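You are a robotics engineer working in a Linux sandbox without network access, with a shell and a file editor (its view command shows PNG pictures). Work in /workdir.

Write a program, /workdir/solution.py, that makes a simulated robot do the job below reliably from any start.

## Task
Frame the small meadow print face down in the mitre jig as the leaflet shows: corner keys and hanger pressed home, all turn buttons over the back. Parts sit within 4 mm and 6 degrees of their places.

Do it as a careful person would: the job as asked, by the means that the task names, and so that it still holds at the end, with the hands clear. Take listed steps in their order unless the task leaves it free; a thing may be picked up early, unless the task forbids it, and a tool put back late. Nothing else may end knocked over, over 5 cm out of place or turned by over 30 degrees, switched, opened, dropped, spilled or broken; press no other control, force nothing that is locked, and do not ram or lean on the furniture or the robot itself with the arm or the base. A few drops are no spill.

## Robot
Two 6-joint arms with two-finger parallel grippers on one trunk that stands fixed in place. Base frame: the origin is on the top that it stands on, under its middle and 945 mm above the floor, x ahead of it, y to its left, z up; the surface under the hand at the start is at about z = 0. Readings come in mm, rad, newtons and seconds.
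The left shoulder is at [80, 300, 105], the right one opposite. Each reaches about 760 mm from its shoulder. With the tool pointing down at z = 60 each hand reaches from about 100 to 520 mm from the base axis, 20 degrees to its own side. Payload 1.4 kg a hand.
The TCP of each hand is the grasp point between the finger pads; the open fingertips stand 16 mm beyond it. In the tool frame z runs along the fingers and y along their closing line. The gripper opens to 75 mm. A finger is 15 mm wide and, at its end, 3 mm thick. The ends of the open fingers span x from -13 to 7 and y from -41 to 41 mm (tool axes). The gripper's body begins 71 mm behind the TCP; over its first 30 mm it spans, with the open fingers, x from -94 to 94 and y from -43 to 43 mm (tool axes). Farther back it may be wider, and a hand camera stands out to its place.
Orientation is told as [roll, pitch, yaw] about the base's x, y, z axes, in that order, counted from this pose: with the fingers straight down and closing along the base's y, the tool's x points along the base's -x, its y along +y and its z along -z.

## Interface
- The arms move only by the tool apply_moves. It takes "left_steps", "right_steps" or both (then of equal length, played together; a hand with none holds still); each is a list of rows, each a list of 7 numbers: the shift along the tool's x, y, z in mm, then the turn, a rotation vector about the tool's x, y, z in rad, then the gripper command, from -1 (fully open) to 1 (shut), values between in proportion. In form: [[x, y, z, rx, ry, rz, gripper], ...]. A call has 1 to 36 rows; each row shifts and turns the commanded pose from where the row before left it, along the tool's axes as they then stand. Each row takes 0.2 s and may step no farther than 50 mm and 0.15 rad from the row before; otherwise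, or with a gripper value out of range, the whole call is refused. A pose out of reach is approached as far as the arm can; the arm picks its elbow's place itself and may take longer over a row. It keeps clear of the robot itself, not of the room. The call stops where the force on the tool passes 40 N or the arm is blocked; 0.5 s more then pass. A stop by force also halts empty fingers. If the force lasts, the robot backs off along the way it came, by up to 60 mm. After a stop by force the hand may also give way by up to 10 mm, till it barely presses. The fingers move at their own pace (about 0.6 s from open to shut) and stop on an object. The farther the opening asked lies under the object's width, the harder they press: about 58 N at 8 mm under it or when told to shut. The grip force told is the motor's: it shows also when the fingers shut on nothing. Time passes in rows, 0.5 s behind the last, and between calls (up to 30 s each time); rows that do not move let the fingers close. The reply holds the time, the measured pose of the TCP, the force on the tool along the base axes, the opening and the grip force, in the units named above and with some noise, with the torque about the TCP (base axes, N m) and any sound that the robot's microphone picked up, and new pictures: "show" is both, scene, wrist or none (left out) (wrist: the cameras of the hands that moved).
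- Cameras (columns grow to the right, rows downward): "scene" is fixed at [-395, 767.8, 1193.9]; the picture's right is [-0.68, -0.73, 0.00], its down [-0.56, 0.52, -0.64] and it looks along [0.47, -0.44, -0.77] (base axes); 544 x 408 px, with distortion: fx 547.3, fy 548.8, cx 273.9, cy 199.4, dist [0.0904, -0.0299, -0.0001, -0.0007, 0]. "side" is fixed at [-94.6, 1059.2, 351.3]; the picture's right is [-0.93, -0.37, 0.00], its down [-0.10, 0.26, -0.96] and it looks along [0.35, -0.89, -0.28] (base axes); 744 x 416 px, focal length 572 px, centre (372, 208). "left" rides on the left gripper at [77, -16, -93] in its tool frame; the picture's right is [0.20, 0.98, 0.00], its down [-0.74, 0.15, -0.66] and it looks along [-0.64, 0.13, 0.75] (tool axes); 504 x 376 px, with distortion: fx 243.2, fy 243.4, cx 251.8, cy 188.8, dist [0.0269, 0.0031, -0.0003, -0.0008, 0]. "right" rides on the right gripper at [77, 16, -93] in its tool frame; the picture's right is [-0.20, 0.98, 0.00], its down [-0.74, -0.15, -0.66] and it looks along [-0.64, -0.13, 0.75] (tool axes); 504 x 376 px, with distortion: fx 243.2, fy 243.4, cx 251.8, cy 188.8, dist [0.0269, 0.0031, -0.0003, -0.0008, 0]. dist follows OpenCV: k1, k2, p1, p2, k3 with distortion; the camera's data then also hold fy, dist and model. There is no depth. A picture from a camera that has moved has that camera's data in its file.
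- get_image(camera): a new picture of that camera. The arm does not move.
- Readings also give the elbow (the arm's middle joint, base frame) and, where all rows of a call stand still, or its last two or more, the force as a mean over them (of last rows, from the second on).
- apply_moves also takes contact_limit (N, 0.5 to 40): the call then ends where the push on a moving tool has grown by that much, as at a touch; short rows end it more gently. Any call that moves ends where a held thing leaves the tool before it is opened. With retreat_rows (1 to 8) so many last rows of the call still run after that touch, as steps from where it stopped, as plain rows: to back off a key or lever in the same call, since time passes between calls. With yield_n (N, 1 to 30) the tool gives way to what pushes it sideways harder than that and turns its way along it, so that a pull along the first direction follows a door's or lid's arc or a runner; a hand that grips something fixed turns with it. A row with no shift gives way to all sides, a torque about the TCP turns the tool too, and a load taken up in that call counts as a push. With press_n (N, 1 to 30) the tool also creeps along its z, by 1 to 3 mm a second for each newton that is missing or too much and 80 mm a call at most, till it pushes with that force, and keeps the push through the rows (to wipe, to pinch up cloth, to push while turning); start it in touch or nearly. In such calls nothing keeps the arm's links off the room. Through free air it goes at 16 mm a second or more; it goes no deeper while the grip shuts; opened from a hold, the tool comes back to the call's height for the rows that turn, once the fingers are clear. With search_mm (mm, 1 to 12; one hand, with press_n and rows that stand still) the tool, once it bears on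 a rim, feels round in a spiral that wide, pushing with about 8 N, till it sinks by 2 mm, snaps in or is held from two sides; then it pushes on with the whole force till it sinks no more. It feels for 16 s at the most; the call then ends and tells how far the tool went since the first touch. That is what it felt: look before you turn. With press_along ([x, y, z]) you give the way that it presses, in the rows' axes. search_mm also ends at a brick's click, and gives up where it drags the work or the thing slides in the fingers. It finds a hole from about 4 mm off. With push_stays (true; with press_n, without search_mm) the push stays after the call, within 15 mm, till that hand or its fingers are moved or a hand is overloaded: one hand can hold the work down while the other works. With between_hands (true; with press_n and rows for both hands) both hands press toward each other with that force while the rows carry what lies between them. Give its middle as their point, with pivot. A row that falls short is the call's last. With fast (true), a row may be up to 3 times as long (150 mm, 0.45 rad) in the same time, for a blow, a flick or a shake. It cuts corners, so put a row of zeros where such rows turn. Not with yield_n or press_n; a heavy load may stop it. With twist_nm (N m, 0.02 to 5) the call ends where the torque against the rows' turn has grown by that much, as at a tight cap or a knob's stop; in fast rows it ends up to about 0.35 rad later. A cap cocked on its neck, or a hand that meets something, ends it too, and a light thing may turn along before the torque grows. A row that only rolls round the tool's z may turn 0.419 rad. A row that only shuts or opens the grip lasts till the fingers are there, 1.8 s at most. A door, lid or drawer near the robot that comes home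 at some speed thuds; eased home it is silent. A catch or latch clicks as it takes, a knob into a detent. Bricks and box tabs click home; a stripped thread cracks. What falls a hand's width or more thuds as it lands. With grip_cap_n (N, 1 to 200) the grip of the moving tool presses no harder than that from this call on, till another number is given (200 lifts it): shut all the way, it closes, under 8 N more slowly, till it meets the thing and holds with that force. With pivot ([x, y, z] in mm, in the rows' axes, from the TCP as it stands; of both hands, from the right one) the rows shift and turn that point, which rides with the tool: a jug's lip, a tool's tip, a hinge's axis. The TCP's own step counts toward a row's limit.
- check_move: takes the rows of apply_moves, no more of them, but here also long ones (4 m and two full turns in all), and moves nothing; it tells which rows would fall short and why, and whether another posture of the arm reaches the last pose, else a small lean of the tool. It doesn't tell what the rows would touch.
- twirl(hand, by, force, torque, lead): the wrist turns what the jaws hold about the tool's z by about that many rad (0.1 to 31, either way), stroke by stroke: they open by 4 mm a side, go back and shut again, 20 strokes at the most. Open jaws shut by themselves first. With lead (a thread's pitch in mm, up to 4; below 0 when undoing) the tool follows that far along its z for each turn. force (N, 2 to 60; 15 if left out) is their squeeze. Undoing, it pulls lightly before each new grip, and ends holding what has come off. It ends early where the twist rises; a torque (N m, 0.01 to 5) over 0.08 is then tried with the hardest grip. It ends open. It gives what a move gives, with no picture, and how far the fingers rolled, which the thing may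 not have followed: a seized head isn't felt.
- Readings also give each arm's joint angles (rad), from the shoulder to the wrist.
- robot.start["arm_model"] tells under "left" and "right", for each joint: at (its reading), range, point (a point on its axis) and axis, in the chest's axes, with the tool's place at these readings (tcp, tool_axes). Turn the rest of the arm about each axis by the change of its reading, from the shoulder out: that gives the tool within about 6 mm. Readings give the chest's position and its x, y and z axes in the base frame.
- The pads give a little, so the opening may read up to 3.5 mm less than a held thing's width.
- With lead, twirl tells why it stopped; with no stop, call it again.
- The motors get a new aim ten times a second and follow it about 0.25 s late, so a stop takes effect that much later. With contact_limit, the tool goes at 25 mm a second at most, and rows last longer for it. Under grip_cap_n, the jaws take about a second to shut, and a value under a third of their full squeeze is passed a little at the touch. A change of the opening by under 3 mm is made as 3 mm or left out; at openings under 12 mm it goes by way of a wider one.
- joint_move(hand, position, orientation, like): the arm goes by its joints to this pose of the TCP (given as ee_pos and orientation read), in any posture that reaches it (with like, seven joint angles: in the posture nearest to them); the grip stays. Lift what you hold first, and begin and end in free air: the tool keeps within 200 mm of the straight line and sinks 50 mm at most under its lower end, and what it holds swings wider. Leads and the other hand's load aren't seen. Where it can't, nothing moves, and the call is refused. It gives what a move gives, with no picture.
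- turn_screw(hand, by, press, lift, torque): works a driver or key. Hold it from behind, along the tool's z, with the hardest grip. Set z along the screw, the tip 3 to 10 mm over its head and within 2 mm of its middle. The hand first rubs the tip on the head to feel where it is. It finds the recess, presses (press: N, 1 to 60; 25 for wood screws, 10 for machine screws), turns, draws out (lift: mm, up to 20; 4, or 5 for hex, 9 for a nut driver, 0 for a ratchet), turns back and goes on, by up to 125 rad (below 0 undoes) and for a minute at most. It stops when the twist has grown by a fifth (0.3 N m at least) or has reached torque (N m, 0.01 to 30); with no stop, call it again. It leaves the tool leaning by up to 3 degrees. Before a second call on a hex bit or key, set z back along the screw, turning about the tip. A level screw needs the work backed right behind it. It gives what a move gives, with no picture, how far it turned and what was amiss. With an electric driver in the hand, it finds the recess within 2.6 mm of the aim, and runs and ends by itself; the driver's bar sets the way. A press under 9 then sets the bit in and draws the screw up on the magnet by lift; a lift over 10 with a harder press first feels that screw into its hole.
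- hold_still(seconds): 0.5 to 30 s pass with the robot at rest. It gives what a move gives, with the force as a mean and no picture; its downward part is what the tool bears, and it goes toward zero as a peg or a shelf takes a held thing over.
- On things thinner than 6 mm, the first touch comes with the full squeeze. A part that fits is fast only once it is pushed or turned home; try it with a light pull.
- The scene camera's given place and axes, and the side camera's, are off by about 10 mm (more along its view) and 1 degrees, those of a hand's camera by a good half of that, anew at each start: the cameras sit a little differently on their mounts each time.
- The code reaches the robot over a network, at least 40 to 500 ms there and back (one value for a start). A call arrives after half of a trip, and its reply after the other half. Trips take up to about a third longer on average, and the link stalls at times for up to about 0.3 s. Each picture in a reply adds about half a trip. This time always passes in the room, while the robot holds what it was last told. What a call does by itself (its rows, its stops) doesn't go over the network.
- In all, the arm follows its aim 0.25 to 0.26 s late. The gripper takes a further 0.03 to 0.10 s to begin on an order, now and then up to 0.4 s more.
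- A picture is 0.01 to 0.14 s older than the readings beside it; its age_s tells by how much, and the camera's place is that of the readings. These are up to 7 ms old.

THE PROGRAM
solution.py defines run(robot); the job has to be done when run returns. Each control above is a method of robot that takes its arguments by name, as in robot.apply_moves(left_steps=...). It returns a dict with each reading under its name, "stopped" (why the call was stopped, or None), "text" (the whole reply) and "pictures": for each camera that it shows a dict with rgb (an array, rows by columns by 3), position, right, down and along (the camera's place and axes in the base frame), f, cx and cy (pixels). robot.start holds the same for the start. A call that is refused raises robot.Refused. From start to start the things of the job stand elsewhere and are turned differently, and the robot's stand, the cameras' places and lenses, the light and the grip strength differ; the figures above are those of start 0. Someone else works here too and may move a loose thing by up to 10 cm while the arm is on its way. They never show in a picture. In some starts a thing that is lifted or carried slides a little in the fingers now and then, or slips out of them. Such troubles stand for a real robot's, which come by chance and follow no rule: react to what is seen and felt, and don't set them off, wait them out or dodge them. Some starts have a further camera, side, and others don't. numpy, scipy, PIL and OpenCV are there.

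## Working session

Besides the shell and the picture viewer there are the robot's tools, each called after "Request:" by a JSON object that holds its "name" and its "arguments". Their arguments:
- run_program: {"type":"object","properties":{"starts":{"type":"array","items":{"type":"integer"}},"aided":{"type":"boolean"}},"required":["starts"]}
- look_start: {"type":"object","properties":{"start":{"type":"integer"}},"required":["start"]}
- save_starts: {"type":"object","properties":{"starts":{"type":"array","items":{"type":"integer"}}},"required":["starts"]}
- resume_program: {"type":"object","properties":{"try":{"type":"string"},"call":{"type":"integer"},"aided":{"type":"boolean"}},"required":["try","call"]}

Start 0 reads:
time: 0.0
left_ee_pos: [392.5, 295.4, 123.7]
left_orientation: [-0.007, 0.03, 0.004]
left_contact_force: [-0.6, 0.1, 0.5]
left_ft_torque: [-0.01, 0.01, 0.01]
left_opening: 74.9
left_gripper_force: 0.2
left_joint angles: [0.009, 0.44, 0.0, 1.299, 1.435, 1.564, 0.01]
left_elbow: [191.9, 299.0, 344.0]
right_ee_pos: [305.6, -295.6, 130.0]
right_orientation: [0.009, 0.032, -0.004]
right_contact_force: [0.2, 1.3, 0.8]
right_ft_torque: [-0.01, 0.06, 0.03]
right_opening: 74.9
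right_gripper_force: 0.1
right_joint angles: [0.009, 0.096, 0.0, 1.712, 1.367, 1.56, 0.012]
right_elbow: [105.0, -300.1, 367.9]
chest position: [0.2, -0.0, 104.9]
chest axes: [[1.0, 0.0, 0.0], [0.0, 1.0, 0.0], [0.0, 0.0, 1.0]]
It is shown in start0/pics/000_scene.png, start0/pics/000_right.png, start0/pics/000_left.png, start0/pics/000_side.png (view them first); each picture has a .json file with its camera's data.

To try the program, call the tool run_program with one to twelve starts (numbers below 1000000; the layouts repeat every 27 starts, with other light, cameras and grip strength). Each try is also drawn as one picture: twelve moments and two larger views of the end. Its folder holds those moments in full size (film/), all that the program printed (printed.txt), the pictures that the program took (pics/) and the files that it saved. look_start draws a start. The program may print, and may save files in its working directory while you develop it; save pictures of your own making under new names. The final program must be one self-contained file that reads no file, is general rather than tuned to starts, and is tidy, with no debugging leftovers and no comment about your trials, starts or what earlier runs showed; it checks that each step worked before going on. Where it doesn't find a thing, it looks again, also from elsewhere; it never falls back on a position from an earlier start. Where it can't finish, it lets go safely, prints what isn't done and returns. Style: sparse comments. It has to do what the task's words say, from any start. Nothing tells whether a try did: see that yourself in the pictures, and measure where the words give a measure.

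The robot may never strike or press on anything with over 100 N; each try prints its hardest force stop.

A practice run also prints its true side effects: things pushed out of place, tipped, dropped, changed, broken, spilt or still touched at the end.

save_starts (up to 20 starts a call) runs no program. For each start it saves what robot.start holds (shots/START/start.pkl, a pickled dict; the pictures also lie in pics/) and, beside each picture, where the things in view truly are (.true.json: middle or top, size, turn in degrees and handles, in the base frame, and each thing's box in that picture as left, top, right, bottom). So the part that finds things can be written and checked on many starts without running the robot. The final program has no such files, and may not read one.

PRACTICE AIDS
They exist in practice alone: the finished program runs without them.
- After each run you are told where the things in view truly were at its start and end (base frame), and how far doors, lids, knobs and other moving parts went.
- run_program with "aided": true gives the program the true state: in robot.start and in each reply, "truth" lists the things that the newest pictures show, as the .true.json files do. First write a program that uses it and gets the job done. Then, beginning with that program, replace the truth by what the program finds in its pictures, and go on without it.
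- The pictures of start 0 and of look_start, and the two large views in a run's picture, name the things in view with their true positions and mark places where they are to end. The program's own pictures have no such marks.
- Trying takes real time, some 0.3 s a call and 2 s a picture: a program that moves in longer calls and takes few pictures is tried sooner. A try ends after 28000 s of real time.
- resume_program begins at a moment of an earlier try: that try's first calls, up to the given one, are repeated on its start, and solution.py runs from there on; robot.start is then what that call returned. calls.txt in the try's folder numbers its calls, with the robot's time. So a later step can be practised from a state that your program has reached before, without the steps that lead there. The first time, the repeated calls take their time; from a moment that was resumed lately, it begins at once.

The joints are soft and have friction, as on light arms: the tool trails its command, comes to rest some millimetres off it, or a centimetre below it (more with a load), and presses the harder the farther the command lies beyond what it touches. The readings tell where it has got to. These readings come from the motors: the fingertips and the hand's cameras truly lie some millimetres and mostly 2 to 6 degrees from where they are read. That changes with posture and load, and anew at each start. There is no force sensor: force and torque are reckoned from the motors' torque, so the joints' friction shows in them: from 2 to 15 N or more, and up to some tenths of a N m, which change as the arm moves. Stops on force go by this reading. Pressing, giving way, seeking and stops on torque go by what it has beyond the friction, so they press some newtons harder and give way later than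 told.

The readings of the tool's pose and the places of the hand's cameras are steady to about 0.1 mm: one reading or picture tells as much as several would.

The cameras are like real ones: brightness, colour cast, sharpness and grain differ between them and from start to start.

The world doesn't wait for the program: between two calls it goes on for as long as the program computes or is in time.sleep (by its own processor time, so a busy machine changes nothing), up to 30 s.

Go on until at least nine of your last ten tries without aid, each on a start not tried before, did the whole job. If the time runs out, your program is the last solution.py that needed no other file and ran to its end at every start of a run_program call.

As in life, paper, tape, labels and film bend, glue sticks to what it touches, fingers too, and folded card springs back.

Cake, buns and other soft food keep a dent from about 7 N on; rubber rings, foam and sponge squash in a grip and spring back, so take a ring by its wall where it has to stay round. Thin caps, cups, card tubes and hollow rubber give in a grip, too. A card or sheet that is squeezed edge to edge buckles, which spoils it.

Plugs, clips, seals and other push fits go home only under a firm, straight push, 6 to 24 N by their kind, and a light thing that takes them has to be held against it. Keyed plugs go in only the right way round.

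```bash
cd /workdir; ls -laR . | head -60; cat start0/pics/*.json; nproc; python3 -c "import cv2, scipy, numpy, sys; print(cv2.__version__, scipy.__version__, numpy.__version__, sys.version)"
```

```text
.:
total 16
drwxr-xr-x  4 agent agent 4096 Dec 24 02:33 .
drwxr-xr-x 22 root  root  4096 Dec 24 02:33 ..
drwxr-xr-x  2 agent agent 4096 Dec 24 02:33 pics
drwxr-xr-x  3 agent agent 4096 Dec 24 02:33 start0

./pics:
total 8
drwxr-xr-x 2 agent agent 4096 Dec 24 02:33 .
drwxr-xr-x 4 agent agent 4096 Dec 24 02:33 ..

./start0:
total 12
drwxr-xr-x 3 agent agent 4096 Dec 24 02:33 .
drwxr-xr-x 4 agent agent 4096 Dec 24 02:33 ..
drwxr-xr-x 2 agent agent 4096 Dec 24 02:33 pics

./start0/pics:
total 1340
drwxr-xr-x 2 agent agent   4096 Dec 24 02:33 .
drwxr-xr-x 3 agent agent   4096 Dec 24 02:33 ..
-rw-r--r-- 1 agent agent    275 Jan  1  1970 000_left.json
-rw-r--r-- 1 agent agent 285538 Jan  1  1970 000_left.png
-rw-r--r-- 1 agent agent    276 Jan  1  1970 000_right.json
-rw-r--r-- 1 agent agent 231535 Jan  1  1970 000_right.png
-rw-r--r-- 1 agent agent    273 Jan  1  1970 000_scene.json
-rw-r--r-- 1 agent agent 340364 Jan  1  1970 000_scene.png
-rw-r--r-- 1 agent agent    196 Jan  1  1970 000_side.json
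-rw-r--r-- 1 agent agent 481852 Jan  1  1970 000_side.png
{"position": [318.9, 279.3, 219.4], "right": [-0.2061, 0.9786, -0.0014], "down": [0.7567, 0.1603, 0.6339], "along": [0.6204, 0.1295, -0.7734], "f": 243.2, "cx": 251.8, "cy": 188.8, "fy": 243.4, "dist": [0.0269, 0.0031, -0.0003, -0.0008, 0], "model": "radial", "age_s": 0.086}{"position": [231.9, -280.1, 226.7], "right": [0.2062, 0.9785, 0.0028], "down": [0.7579, -0.1615, 0.6321], "along": [0.6189, -0.1282, -0.7749], "f": 243.2, "cx": 251.8, "cy": 188.8, "fy": 243.4, "dist": [0.0269, 0.0031, -0.0003, -0.0008, 0], "model": "radial", "age_s": 0.098}{"position": [-395.0, 767.8, 1193.9], "right": [-0.682, -0.7313, 0.0], "down": [-0.5619, 0.524, -0.64], "along": [0.4681, -0.4365, -0.7683], "f": 547.3, "cx": 273.9, "cy": 199.4, "fy": 548.8, "dist": [0.0904, -0.0299, -0.0001, -0.0007, 0], "model": "radial", "age_s": 0.09}{"position": [-94.6, 1059.2, 351.3], "right": [-0.9306, -0.3661, 0.0], "down": [-0.1036, 0.2634, -0.9591], "along": [0.3511, -0.8925, -0.283], "f": 571.5, "cx": 372.0, "cy": 208.0, "age_s": 0.092}2
4.12.0 1.16.1 2.3.5 3.13.15 (main, Aug  5 2026, 12:25:43) [GCC 15.3.0]
```

View /workdir/start0/pics/000_scene.png

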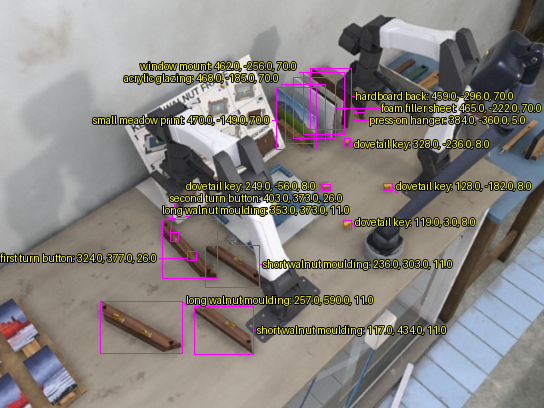

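View /workdir/start0/pics/000_right.png

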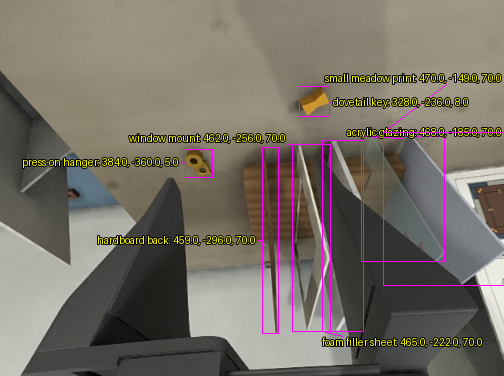

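View /workdir/start0/pics/000_left.png

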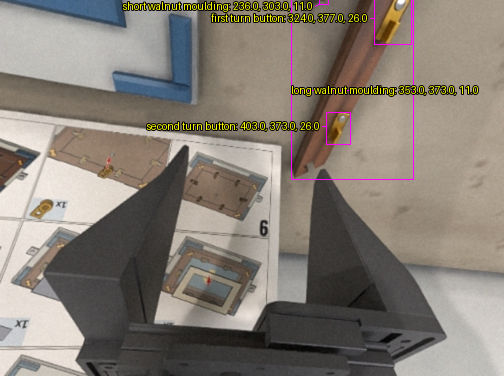

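View /workdir/start0/pics/000_side.png

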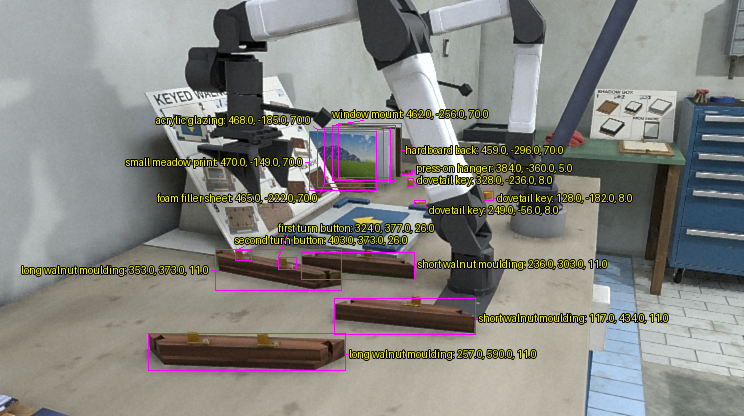

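Request:
{"name": "save_starts", "arguments": {"starts": [0,1,2,3,4,5,6,7,8,9,10,11,12,13,14,15,16,17,18,19]}}

```text
shots/0: start.pkl, pics/000_scene.true.json, pics/000_right.true.json, pics/000_left.true.json, pics/000_side.true.json
shots/1: start.pkl, pics/000_scene.true.json, pics/000_right.true.json, pics/000_left.true.json, pics/000_side.true.json
shots/2: start.pkl, pics/000_scene.true.json, pics/000_right.true.json, pics/000_left.true.json, pics/000_side.true.json
shots/3: start.pkl, pics/000_scene.true.json, pics/000_right.true.json, pics/000_left.true.json, pics/000_side.true.json
shots/4: start.pkl, pics/000_scene.true.json, pics/000_right.true.json, pics/000_left.true.json, pics/000_side.true.json
shots/5: start.pkl, pics/000_scene.true.json, pics/000_right.true.json, pics/000_left.true.json, pics/000_side.true.json
shots/6: start.pkl, pics/000_scene.true.json, pics/000_right.true.json, pics/000_left.true.json, pics/000_side.true.json
shots/7: start.pkl, pics/000_scene.true.json, pics/000_right.true.json, pics/000_left.true.json, pics/000_side.true.json
shots/8: start.pkl, pics/000_scene.true.json, pics/000_right.true.json, pics/000_left.true.json, pics/000_side.true.json
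shots/9: start.pkl, pics/000_scene.true.json, pics/000_right.true.json, pics/000_left.true.json, pics/000_side.true.json
shots/10: start.pkl, pics/000_scene.true.json, pics/000_right.true.json, pics/000_left.true.json, pics/000_side.true.json
shots/11: start.pkl, pics/000_scene.true.json, pics/000_right.true.json, pics/000_left.true.json, pics/000_side.true.json
shots/12: start.pkl, pics/000_scene.true.json, pics/000_right.true.json, pics/000_left.true.json, pics/000_side.true.json
shots/13: start.pkl, pics/000_scene.true.json, pics/000_right.true.json, pics/000_left.true.json, pics/000_side.true.json
shots/14: start.pkl, pics/000_scene.true.json, pics/000_right.true.json, pics/000_left.true.json, pics/000_side.true.json
shots/15: start.pkl, pics/000_scene.true.json, pics/000_right.true.json, pics/000_left.true.json, pics/000_side.true.json
shots/16: start.pkl, pics/000_scene.true.json, pics/000_right.true.json, pics/000_left.true.json, pics/000_side.true.json
shots/17: start.pkl, pics/000_scene.true.json, pics/000_right.true.json, pics/000_left.true.json, pics/000_side.true.json
shots/18: start.pkl, pics/000_scene.true.json, pics/000_right.true.json, pics/000_left.true.json, pics/000_side.true.json
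shots/19: start.pkl, pics/000_scene.true.json, pics/000_right.true.json, pics/000_left.true.json, pics/000_side.true.json
```

Request:
{"name": "look_start", "arguments": {"start": 1}}

```text
time: 0.0
left_ee_pos: [398.0, 294.9, 125.8]
left_orientation: [-0.01, 0.007, 0.003]
left_contact_force: [-0.5, -0.6, -0.3]
left_ft_torque: [0.0, -0.01, -0.02]
left_opening: 74.9
left_gripper_force: 0.1
left_joint angles: [0.009, 0.44, 0.0, 1.285, 1.424, 1.56, 0.012]
left_elbow: [192.0, 298.9, 344.1]
right_ee_pos: [191.2, -626.7, 128.3]
right_orientation: [-0.034, -0.004, -0.009]
right_contact_force: [0.8, 0.1, -0.1]
right_ft_torque: [-0.01, 0.0, 0.02]
right_opening: 74.9
right_gripper_force: 0.1
right_joint angles: [-1.073, 0.356, 0.0, 1.391, 1.363, 1.583, -1.065]
right_elbow: [113.0, -398.0, 352.1]
chest position: [-0.0, 0.0, 105.2]
chest axes: [[1.0, 0.0, 0.0], [0.0, 1.0, 0.0], [0.0, 0.0, 1.0]]
pictures: runs/002_start1/pics/000_scene.png, runs/002_start1/pics/000_right.png, runs/002_start1/pics/000_left.png, runs/002_start1/pics/000_side.png
```

```bash
cd /workdir; ls shots/0 shots/0/pics; python3 -c "
import json
for c in ['scene','side','left','right']:
    d=json.load(open(f'shots/0/pics/000_{c}.true.json'))
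    print(c)
    if isinstance(d,list):
        for x in d: print('  ',x)
    else: print(d)
"
python3 -c "
import pickle
d=pickle.load(open('shots/0/start.pkl','rb'))
for k,v in d.items():
    if k=='pictures':
        for c,p in v.items(): print(c,{a:(b if a!='rgb' else b.shape) for a,b in p.items()})
    else: print(k,repr(v))
"
```

```text
shots/0:
pics
start.pkl

shots/0/pics:
000_left.json
000_left.png
000_left.true.json
000_right.json
000_right.png
000_right.true.json
000_scene.json
000_scene.png
000_scene.true.json
000_side.json
000_side.png
000_side.true.json
scene
{'time_s': 0.0, 'things': [{'name': 'long walnut moulding', 'centre': [353.0, 373.0, 11.0], 'size': [229.0, 30.0, 22.0], 'yaw': -3.0, 'tilt': 0, 'foot_top_z': [0.0, 22.0], 'box': [162, 219, 217, 278]}, {'name': 'short walnut moulding', 'centre': [117.0, 434.0, 11.0], 'size': [178.0, 30.0, 22.0], 'yaw': -170.0, 'tilt': 0, 'foot_top_z': [0.0, 22.0], 'box': [194, 306, 253, 354]}, {'name': 'long walnut moulding', 'centre': [257.0, 590.0, 11.0], 'size': [229.0, 30.0, 22.0], 'yaw': 18.0, 'tilt': 0, 'foot_top_z': [0.0, 22.0], 'box': [100, 301, 182, 353]}, {'name': 'short walnut moulding', 'centre': [236.0, 303.0, 11.0], 'size': [178.0, 30.0, 22.0], 'yaw': -171.0, 'tilt': 0, 'foot_top_z': [0.0, 22.0], 'box': [205, 245, 259, 287]}, {'name': 'acrylic glazing', 'centre': [468.0, -185.0, 70.0], 'size': [178.0, 127.0, 2.0], 'yaw': -4.0, 'tilt': 90, 'foot_top_z': [6.0, 133.0], 'box': [285, 84, 325, 143]}, {'name': 'window mount', 'centre': [462.0, -256.0, 70.0], 'size': [178.0, 127.0, 2.0], 'yaw': -4.0, 'tilt': 90, 'foot_top_z': [6.0, 133.0], 'box': [303, 72, 344, 134]}, {'name': 'small meadow print', 'centre': [470.0, -149.0, 70.0], 'size': [178.0, 127.0, 2.0], 'yaw': -4.0, 'tilt': 90, 'foot_top_z': [6.0, 133.0],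 'box': [276, 87, 316, 149]}, {'name': 'foam filler sheet', 'centre': [465.0, -222.0, 70.0], 'size': [178.0, 127.0, 5.0], 'yaw': -4.0, 'tilt': 90, 'foot_top_z': [6.0, 133.0], 'box': [293, 77, 335, 138]}, {'name': 'hardboard back', 'centre': [459.0, -296.0, 70.0], 'size': [178.0, 127.0, 9.0], 'yaw': -4.0, 'tilt': 90, 'foot_top_z': [6.0, 133.0], 'box': [310, 68, 351, 129]}, {'name': 'dovetail key', 'centre': [119.0, 3.0, 8.0], 'size': [22.0, 22.0, 16.0], 'yaw': 127.0, 'tilt': 0, 'foot_top_z': [0.0, 16.0], 'box': [343, 220, 351, 229]}, {'name': 'dovetail key', 'centre': [128.0, -182.0, 8.0], 'size': [22.0, 22.0, 16.0], 'yaw': 106.0, 'tilt': 0, 'foot_top_z': [0.0, 16.0], 'box': [383, 183, 392, 190]}, {'name': 'dovetail key', 'centre': [328.0, -236.0, 8.0], 'size': [22.0, 22.0, 16.0], 'yaw': -19.0, 'tilt': 0, 'foot_top_z': [0.0, 16.0], 'box': [344, 138, 350, 147]}, {'name': 'dovetail key', 'centre': [249.0, -56.0, 8.0], 'size': [22.0, 22.0, 16.0], 'yaw': -85.0, 'tilt': 0, 'foot_top_z': [0.0, 16.0], 'box': [322, 184, 330, 190]}, {'name': 'press-on hanger', 'centre': [384.0, -360.0, 5.0], 'size': [18.0, 37.0, 9.0], 'yaw': -82.0, 'tilt': 0, 'foot_top_z': [0.0, 9.0], 'box': [353, 112, 365, 120]}, {'name': 'second turn button', 'centre': [403.0, 373.0, 26.0], 'handles': [[407.0, 373.0, 30.0]], 'moves': 'turns', 'axis': [0.0, 0.0, 1.0], 'pivot': [393.0, 373.0, 23.0], 'now': 0.0, 'shut_open': [0.0, 110.0], 'box': [170, 232, 178, 241]}, {'name': 'first turn button', 'centre': [324.0, 377.0, 26.0], 'handles': [[328.0, 376.0, 30.0]], 'moves': 'turns', 'axis': [0.0, 0.0, 1.0], 'pivot': [314.0, 377.0, 23.0], 'now': 0.0, 'shut_open': [0.0, 110.0], 'box': [187, 251, 196, 260]}]}
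side
{'time_s': 0.0, 'things': [{'name': 'long walnut moulding', 'centre': [353.0, 373.0, 11.0], 'size': [229.0, 30.0, 22.0], 'yaw': -3.0, 'tilt': 0, 'foot_top_z': [0.0, 22.0], 'box': [215, 249, 341, 290]}, {'name': 'short walnut moulding', 'centre': [117.0, 434.0, 11.0], 'size': [178.0, 30.0, 22.0], 'yaw': -170.0, 'tilt': 0, 'foot_top_z': [0.0, 22.0], 'box': [334, 298, 475, 334]}, {'name': 'long walnut moulding', 'centre': [257.0, 590.0, 11.0], 'size': [229.0, 30.0, 22.0], 'yaw': 18.0, 'tilt': 0, 'foot_top_z': [0.0, 22.0], 'box': [148, 333, 345, 370]}, {'name': 'short walnut moulding', 'centre': [236.0, 303.0, 11.0], 'size': [178.0, 30.0, 22.0], 'yaw': -171.0, 'tilt': 0, 'foot_top_z': [0.0, 22.0], 'box': [301, 252, 414, 279]}, {'name': 'acrylic glazing', 'centre': [468.0, -185.0, 70.0], 'size': [178.0, 127.0, 2.0], 'yaw': -4.0, 'tilt': 90, 'foot_top_z': [6.0, 133.0], 'box': [317, 129, 383, 187]}, {'name': 'window mount', 'centre': [462.0, -256.0, 70.0], 'size': [178.0, 127.0, 2.0], 'yaw': -4.0, 'tilt': 90, 'foot_top_z': [6.0, 133.0], 'box': [332, 125, 395, 180]}, {'name': 'small meadow print', 'centre': [470.0, -149.0, 70.0], 'size': [178.0, 127.0, 2.0], 'yaw': -4.0, 'tilt': 90, 'foot_top_z': [6.0, 133.0], 'box': [309, 131, 376, 190]}, {'name': 'foam filler sheet', 'centre': [465.0, -222.0, 70.0], 'size': [178.0, 127.0, 5.0], 'yaw': -4.0, 'tilt': 90, 'foot_top_z': [6.0, 133.0], 'box': [324, 127, 390, 183]}, {'name': 'hardboard back', 'centre': [459.0, -296.0, 70.0], 'size': [178.0, 127.0, 9.0], 'yaw': -4.0, 'tilt': 90, 'foot_top_z': [6.0, 133.0], 'box': [338, 123, 401, 177]}, {'name': 'dovetail key', 'centre': [119.0, 3.0, 8.0], 'size': [22.0, 22.0, 16.0], 'yaw': 127.0, 'tilt': 0, 'foot_top_z': [0.0, 16.0]}, {'name': 'dovetail key', 'centre': [128.0, -182.0, 8.0], 'size':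 [22.0, 22.0, 16.0], 'yaw': 106.0, 'tilt': 0, 'foot_top_z': [0.0, 16.0], 'box': [483, 191, 493, 200]}, {'name': 'dovetail key', 'centre': [328.0, -236.0, 8.0], 'size': [22.0, 22.0, 16.0], 'yaw': -19.0, 'tilt': 0, 'foot_top_z': [0.0, 16.0], 'box': [407, 178, 413, 186]}, {'name': 'dovetail key', 'centre': [249.0, -56.0, 8.0], 'size': [22.0, 22.0, 16.0], 'yaw': -85.0, 'tilt': 0, 'foot_top_z': [0.0, 16.0], 'box': [414, 200, 425, 205]}, {'name': 'press-on hanger', 'centre': [384.0, -360.0, 5.0], 'size': [18.0, 37.0, 9.0], 'yaw': -82.0, 'tilt': 0, 'foot_top_z': [0.0, 9.0], 'box': [401, 169, 412, 174]}, {'name': 'second turn button', 'centre': [403.0, 373.0, 26.0], 'handles': [[407.0, 373.0, 30.0]], 'moves': 'turns', 'axis': [0.0, 0.0, 1.0], 'pivot': [393.0, 373.0, 23.0], 'now': 0.0, 'shut_open': [0.0, 110.0], 'box': [235, 250, 251, 260]}, {'name': 'first turn button', 'centre': [324.0, 377.0, 26.0], 'handles': [[328.0, 376.0, 30.0]], 'moves': 'turns', 'axis': [0.0, 0.0, 1.0], 'pivot': [314.0, 377.0, 23.0], 'now': 0.0, 'shut_open': [0.0, 110.0], 'box': [278, 257, 296, 269]}]}
left
{'time_s': 0.0, 'things': [{'name': 'long walnut moulding', 'centre': [353.0, 373.0, 11.0], 'size': [229.0, 30.0, 22.0], 'yaw': -3.0, 'tilt': 0, 'foot_top_z': [0.0, 22.0], 'box': [291, -4, 413, 179]}, {'name': 'short walnut moulding', 'centre': [117.0, 434.0, 11.0], 'size': [178.0, 30.0, 22.0], 'yaw': -170.0, 'tilt': 0, 'foot_top_z': [0.0, 22.0]}, {'name': 'long walnut moulding', 'centre': [257.0, 590.0, 11.0], 'size': [229.0, 30.0, 22.0], 'yaw': 18.0, 'tilt': 0, 'foot_top_z': [0.0, 22.0]}, {'name': 'short walnut moulding', 'centre': [236.0, 303.0, 11.0], 'size': [178.0, 30.0, 22.0], 'yaw': -171.0, 'tilt': 0, 'foot_top_z': [0.0, 22.0], 'box': [319, -2, 328, 4]}, {'name': 'acrylic glazing', 'centre': [468.0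, -185.0, 70.0], 'size': [178.0, 127.0, 2.0], 'yaw': -4.0, 'tilt': 90, 'foot_top_z': [6.0, 133.0]}, {'name': 'window mount', 'centre': [462.0, -256.0, 70.0], 'size': [178.0, 127.0, 2.0], 'yaw': -4.0, 'tilt': 90, 'foot_top_z': [6.0, 133.0]}, {'name': 'small meadow print', 'centre': [470.0, -149.0, 70.0], 'size': [178.0, 127.0, 2.0], 'yaw': -4.0, 'tilt': 90, 'foot_top_z': [6.0, 133.0]}, {'name': 'foam filler sheet', 'centre': [465.0, -222.0, 70.0], 'size': [178.0, 127.0, 5.0], 'yaw': -4.0, 'tilt': 90, 'foot_top_z': [6.0, 133.0]}, {'name': 'hardboard back', 'centre': [459.0, -296.0, 70.0], 'size': [178.0, 127.0, 9.0], 'yaw': -4.0, 'tilt': 90, 'foot_top_z': [6.0, 133.0]}, {'name': 'dovetail key', 'centre': [119.0, 3.0, 8.0], 'size': [22.0, 22.0, 16.0], 'yaw': 127.0, 'tilt': 0, 'foot_top_z': [0.0, 16.0]}, {'name': 'dovetail key', 'centre': [128.0, -182.0, 8.0], 'size': [22.0, 22.0, 16.0], 'yaw': 106.0, 'tilt': 0, 'foot_top_z': [0.0, 16.0]}, {'name': 'dovetail key', 'centre': [328.0, -236.0, 8.0], 'size': [22.0, 22.0, 16.0], 'yaw': -19.0, 'tilt': 0, 'foot_top_z': [0.0, 16.0]}, {'name': 'dovetail key', 'centre': [249.0, -56.0, 8.0], 'size': [22.0, 22.0, 16.0], 'yaw': -85.0, 'tilt': 0, 'foot_top_z': [0.0, 16.0]}, {'name': 'press-on hanger', 'centre': [384.0, -360.0, 5.0], 'size': [18.0, 37.0, 9.0], 'yaw': -82.0, 'tilt': 0, 'foot_top_z': [0.0, 9.0]}, {'name': 'second turn button', 'centre': [403.0, 373.0, 26.0], 'handles': [[407.0, 373.0, 30.0]], 'moves': 'turns', 'axis': [0.0, 0.0, 1.0], 'pivot': [393.0, 373.0, 23.0], 'now': 0.0, 'shut_open': [0.0, 110.0], 'box': [326, 112, 350, 144]}, {'name': 'first turn button', 'centre': [324.0, 377.0, 26.0], 'handles': [[328.0, 376.0, 30.0]], 'moves': 'turns', 'axis': [0.0, 0.0, 1.0], 'pivot': [314.0, 377.0, 23.0], 'now': 0.0, 'shut_open':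 [0.0, 110.0], 'box': [374, -3, 411, 44]}]}
right
{'time_s': 0.0, 'things': [{'name': 'long walnut moulding', 'centre': [353.0, 373.0, 11.0], 'size': [229.0, 30.0, 22.0], 'yaw': -3.0, 'tilt': 0, 'foot_top_z': [0.0, 22.0]}, {'name': 'short walnut moulding', 'centre': [117.0, 434.0, 11.0], 'size': [178.0, 30.0, 22.0], 'yaw': -170.0, 'tilt': 0, 'foot_top_z': [0.0, 22.0]}, {'name': 'long walnut moulding', 'centre': [257.0, 590.0, 11.0], 'size': [229.0, 30.0, 22.0], 'yaw': 18.0, 'tilt': 0, 'foot_top_z': [0.0, 22.0]}, {'name': 'short walnut moulding', 'centre': [236.0, 303.0, 11.0], 'size': [178.0, 30.0, 22.0], 'yaw': -171.0, 'tilt': 0, 'foot_top_z': [0.0, 22.0]}, {'name': 'acrylic glazing', 'centre': [468.0, -185.0, 70.0], 'size': [178.0, 127.0, 2.0], 'yaw': -4.0, 'tilt': 90, 'foot_top_z': [6.0, 133.0], 'box': [361, 136, 444, 261]}, {'name': 'window mount', 'centre': [462.0, -256.0, 70.0], 'size': [178.0, 127.0, 2.0], 'yaw': -4.0, 'tilt': 90, 'foot_top_z': [6.0, 133.0], 'box': [292, 144, 330, 331]}, {'name': 'small meadow print', 'centre': [470.0, -149.0, 70.0], 'size': [178.0, 127.0, 2.0], 'yaw': -4.0, 'tilt': 90, 'foot_top_z': [6.0, 133.0], 'box': [383, 132, 509, 285]}, {'name': 'foam filler sheet', 'centre': [465.0, -222.0, 70.0], 'size': [178.0, 127.0, 5.0], 'yaw': -4.0, 'tilt': 90, 'foot_top_z': [6.0, 133.0], 'box': [322, 140, 363, 331]}, {'name': 'hardboard back', 'centre': [459.0, -296.0, 70.0], 'size': [178.0, 127.0, 9.0], 'yaw': -4.0, 'tilt': 90, 'foot_top_z': [6.0, 133.0], 'box': [262, 147, 278, 333]}, {'name': 'dovetail key', 'centre': [119.0, 3.0, 8.0], 'size': [22.0, 22.0, 16.0], 'yaw': 127.0, 'tilt': 0, 'foot_top_z': [0.0, 16.0]}, {'name': 'dovetail key', 'centre': [128.0, -182.0, 8.0], 'size': [22.0, 22.0, 16.0], 'yaw': 106.0, 'tilt': 0, 'foot_top_z': [0.0, 16.0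]}, {'name': 'dovetail key', 'centre': [328.0, -236.0, 8.0], 'size': [22.0, 22.0, 16.0], 'yaw': -19.0, 'tilt': 0, 'foot_top_z': [0.0, 16.0], 'box': [299, 86, 329, 116]}, {'name': 'dovetail key', 'centre': [249.0, -56.0, 8.0], 'size': [22.0, 22.0, 16.0], 'yaw': -85.0, 'tilt': 0, 'foot_top_z': [0.0, 16.0]}, {'name': 'press-on hanger', 'centre': [384.0, -360.0, 5.0], 'size': [18.0, 37.0, 9.0], 'yaw': -82.0, 'tilt': 0, 'foot_top_z': [0.0, 9.0], 'box': [185, 149, 212, 177]}, {'name': 'second turn button', 'centre': [403.0, 373.0, 26.0], 'handles': [[407.0, 373.0, 30.0]], 'moves': 'turns', 'axis': [0.0, 0.0, 1.0], 'pivot': [393.0, 373.0, 23.0], 'now': 0.0, 'shut_open': [0.0, 110.0]}, {'name': 'first turn button', 'centre': [324.0, 377.0, 26.0], 'handles': [[328.0, 376.0, 30.0]], 'moves': 'turns', 'axis': [0.0, 0.0, 1.0], 'pivot': [314.0, 377.0, 23.0], 'now': 0.0, 'shut_open': [0.0, 110.0]}]}
stopped None
text 'time: 0.0\nleft_ee_pos: [392.5, 295.4, 123.7]\nleft_orientation: [-0.007, 0.03, 0.004]\nleft_contact_force: [-0.6, 0.1, 0.5]\nleft_ft_torque: [-0.01, 0.01, 0.01]\nleft_opening: 74.9\nleft_gripper_force: 0.2\nleft_joint angles: [0.009, 0.44, 0.0, 1.299, 1.435, 1.564, 0.01]\nleft_elbow: [191.9, 299.0, 344.0]\nright_ee_pos: [305.6, -295.6, 130.0]\nright_orientation: [0.009, 0.032, -0.004]\nright_contact_force: [0.2, 1.3, 0.8]\nright_ft_torque: [-0.01, 0.06, 0.03]\nright_opening: 74.9\nright_gripper_force: 0.1\nright_joint angles: [0.009, 0.096, 0.0, 1.712, 1.367, 1.56, 0.012]\nright_elbow: [105.0, -300.1, 367.9]\nchest position: [0.2, -0.0, 104.9]\nchest axes: [[1.0, 0.0, 0.0], [0.0, 1.0, 0.0], [0.0, 0.0, 1.0]]'
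time 0.0
left_ee_pos [392.5, 295.4, 123.7]
left_orientation [-0.007, 0.03, 0.004]
left_contact_force [-0.6, 0.1, 0.5]
left_ft_torque [-0.01, 0.01, 0.01]
left_opening 74.9
left_gripper_force 0.2
left_joint angles [0.009, 0.44, 0.0, 1.299, 1.435, 1.564, 0.01]
left_elbow [191.9, 299.0, 344.0]
right_ee_pos [305.6, -295.6, 130.0]
right_orientation [0.009, 0.032, -0.004]
right_contact_force [0.2, 1.3, 0.8]
right_ft_torque [-0.01, 0.06, 0.03]
right_opening 74.9
right_gripper_force 0.1
right_joint angles [0.009, 0.096, 0.0, 1.712, 1.367, 1.56, 0.012]
right_elbow [105.0, -300.1, 367.9]
chest position [0.2, -0.0, 104.9]
chest axes [[1.0, 0.0, 0.0], [0.0, 1.0, 0.0], [0.0, 0.0, 1.0]]
scene {'position': array([-395. ,  767.8, 1193.9]), 'right': array([-0.682 , -0.7313,  0.    ]), 'down': array([-0.5619,  0.524 , -0.64  ]), 'along': array([ 0.4681, -0.4365, -0.7683]), 'f': 547.3, 'cx': 273.9, 'cy': 199.4, 'fy': 548.8, 'dist': array([ 0.0904, -0.0299, -0.0001, -0.0007,  0.    ]), 'model': 'radial', 'age_s': 0.09, 'rgb': (408, 544, 3)}
right {'position': array([ 231.9, -280.1,  226.7]), 'right': array([0.2062, 0.9785, 0.0028]), 'down': array([ 0.7579, -0.1615,  0.6321]), 'along': array([ 0.6189, -0.1282, -0.7749]), 'f': 243.2, 'cx': 251.8, 'cy': 188.8, 'fy': 243.4, 'dist': array([ 0.0269,  0.0031, -0.0003, -0.0008,  0.    ]), 'model': 'radial', 'age_s': 0.098, 'rgb': (376, 504, 3)}
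left {'position': array([318.9, 279.3, 219.4]), 'right': array([-0.2061,  0.9786, -0.0014]), 'down': array([0.7567, 0.1603, 0.6339]), 'along': array([ 0.6204,  0.1295, -0.7734]), 'f': 243.2, 'cx': 251.8, 'cy': 188.8, 'fy': 243.4, 'dist': array([ 0.0269,  0.0031, -0.0003, -0.0008,  0.    ]), 'model': 'radial', 'age_s': 0.086, 'rgb': (376, 504, 3)}
side {'position': array([ -94.6, 1059.2,  351.3]), 'right': array([-0.9306, -0.3661,  0.    ]), 'down': array([-0.1036,  0.2634, -0.9591]), 'along': array([ 0.3511, -0.8925, -0.283 ]), 'f': 571.5, 'cx': 372.0, 'cy': 208.0, 'age_s': 0.092, 'rgb': (416, 744, 3)}
arm_model {'left': {'at': [0.00803, 0.43895, 0.0, 1.29783, 1.43484, 1.56294, 0.011], 'range': [[-2.58309, 3.01942], [-1.53589, 2.05949], [0.0, 0.0], [0.03491, 3.05433], [-1.53589, 1.53589], [0.03491, 3.10669], [-2.05949, 2.05949]], 'point': [[60.0, 300.0, -40.9], [80.0, 299.8, 0.0], [80.0, 299.8, 0.0], [192.2, 298.9, 239.0], [443.7, 296.9, 257.7], [481.0, 296.6, 182.5], [440.5, 296.7, 148.4]], 'axis': [[0.0, 0.0, -1.0], [0.0081, 1.0, 0.0], [0.0, 0.0, 0.0], [0.0081, 1.0, 0.0], [0.0081, 1.0, 0.0], [0.9995, -0.0081, -0.0301], [0.0301, 0.0076, 0.9995]], 'slides': [False, False, False, False, False, False, False], 'tcp': [392.5, 295.5, 18.8], 'tool_axes': [[-0.9995, -0.003, 0.0302], [-0.0032, 1.0, -0.0075], [-0.0301, -0.0076, -0.9995]]}, 'right': {'at': [0.00908, 0.09547, 0.0, 1.71199, 1.36607, 1.56102, 0.01239], 'range': [[-2.58309, 3.01942], [-1.53589, 2.05949], [0.0, 0.0], [0.03491, 3.05433], [-1.53589, 1.53589], [0.03491, 3.10669], [-2.05949, 2.05949]], 'point': [[60.0, -300.0, -40.9], [80.0, -299.8, 0.0], [80.0, -299.8, 0.0], [105.2, -299.6, 262.8], [357.4, -297.3, 263.7], [394.5, -296.9, 188.5], [353.9, -297.0, 154.5]], 'axis': [[0.0, 0.0, 1.0], [-0.0091, 1.0, 0.0], [0.0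, 0.0, 0.0], [-0.0091, 1.0, 0.0], [-0.0091, 1.0, 0.0], [-0.9995, -0.0091, 0.0319], [-0.032, 0.0094, -0.9994]], 'slides': [False, False, False, False, False, False, False], 'tcp': [305.7, -295.6, 25.0], 'tool_axes': [[-0.9995, 0.0033, 0.032], [0.0036, 1.0, 0.0093], [-0.032, 0.0094, -0.9994]]}}
```

View /workdir/runs/002_start1/pics/000_scene.png

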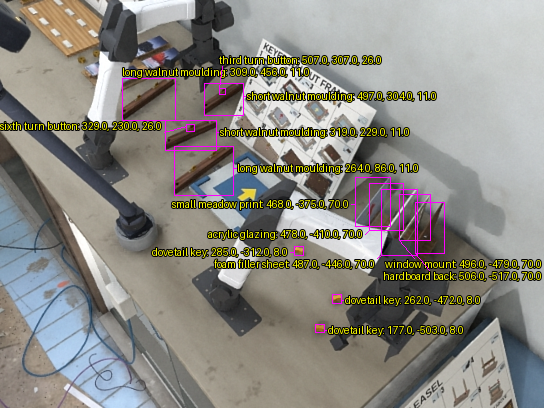

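Request:
{"name": "save_starts", "arguments": {"starts": [20,21,22,23,24,25,26,27,28,29]}}

```text
shots/20: start.pkl, pics/000_scene.true.json, pics/000_right.true.json, pics/000_left.true.json, pics/000_side.true.json
shots/21: start.pkl, pics/000_scene.true.json, pics/000_right.true.json, pics/000_left.true.json, pics/000_side.true.json
start 22: the simulator could not run this start; take another
shots/23: start.pkl, pics/000_scene.true.json, pics/000_right.true.json, pics/000_left.true.json, pics/000_side.true.json
shots/24: start.pkl, pics/000_scene.true.json, pics/000_right.true.json, pics/000_left.true.json, pics/000_side.true.json
shots/25: start.pkl, pics/000_scene.true.json, pics/000_right.true.json, pics/000_left.true.json, pics/000_side.true.json
shots/26: start.pkl, pics/000_scene.true.json, pics/000_right.true.json, pics/000_left.true.json, pics/000_side.true.json
shots/27: start.pkl, pics/000_scene.true.json, pics/000_right.true.json, pics/000_left.true.json, pics/000_side.true.json
shots/28: start.pkl, pics/000_scene.true.json, pics/000_right.true.json, pics/000_left.true.json, pics/000_side.true.json
shots/29: start.pkl, pics/000_scene.true.json, pics/000_right.true.json, pics/000_left.true.json, pics/000_side.true.json
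```

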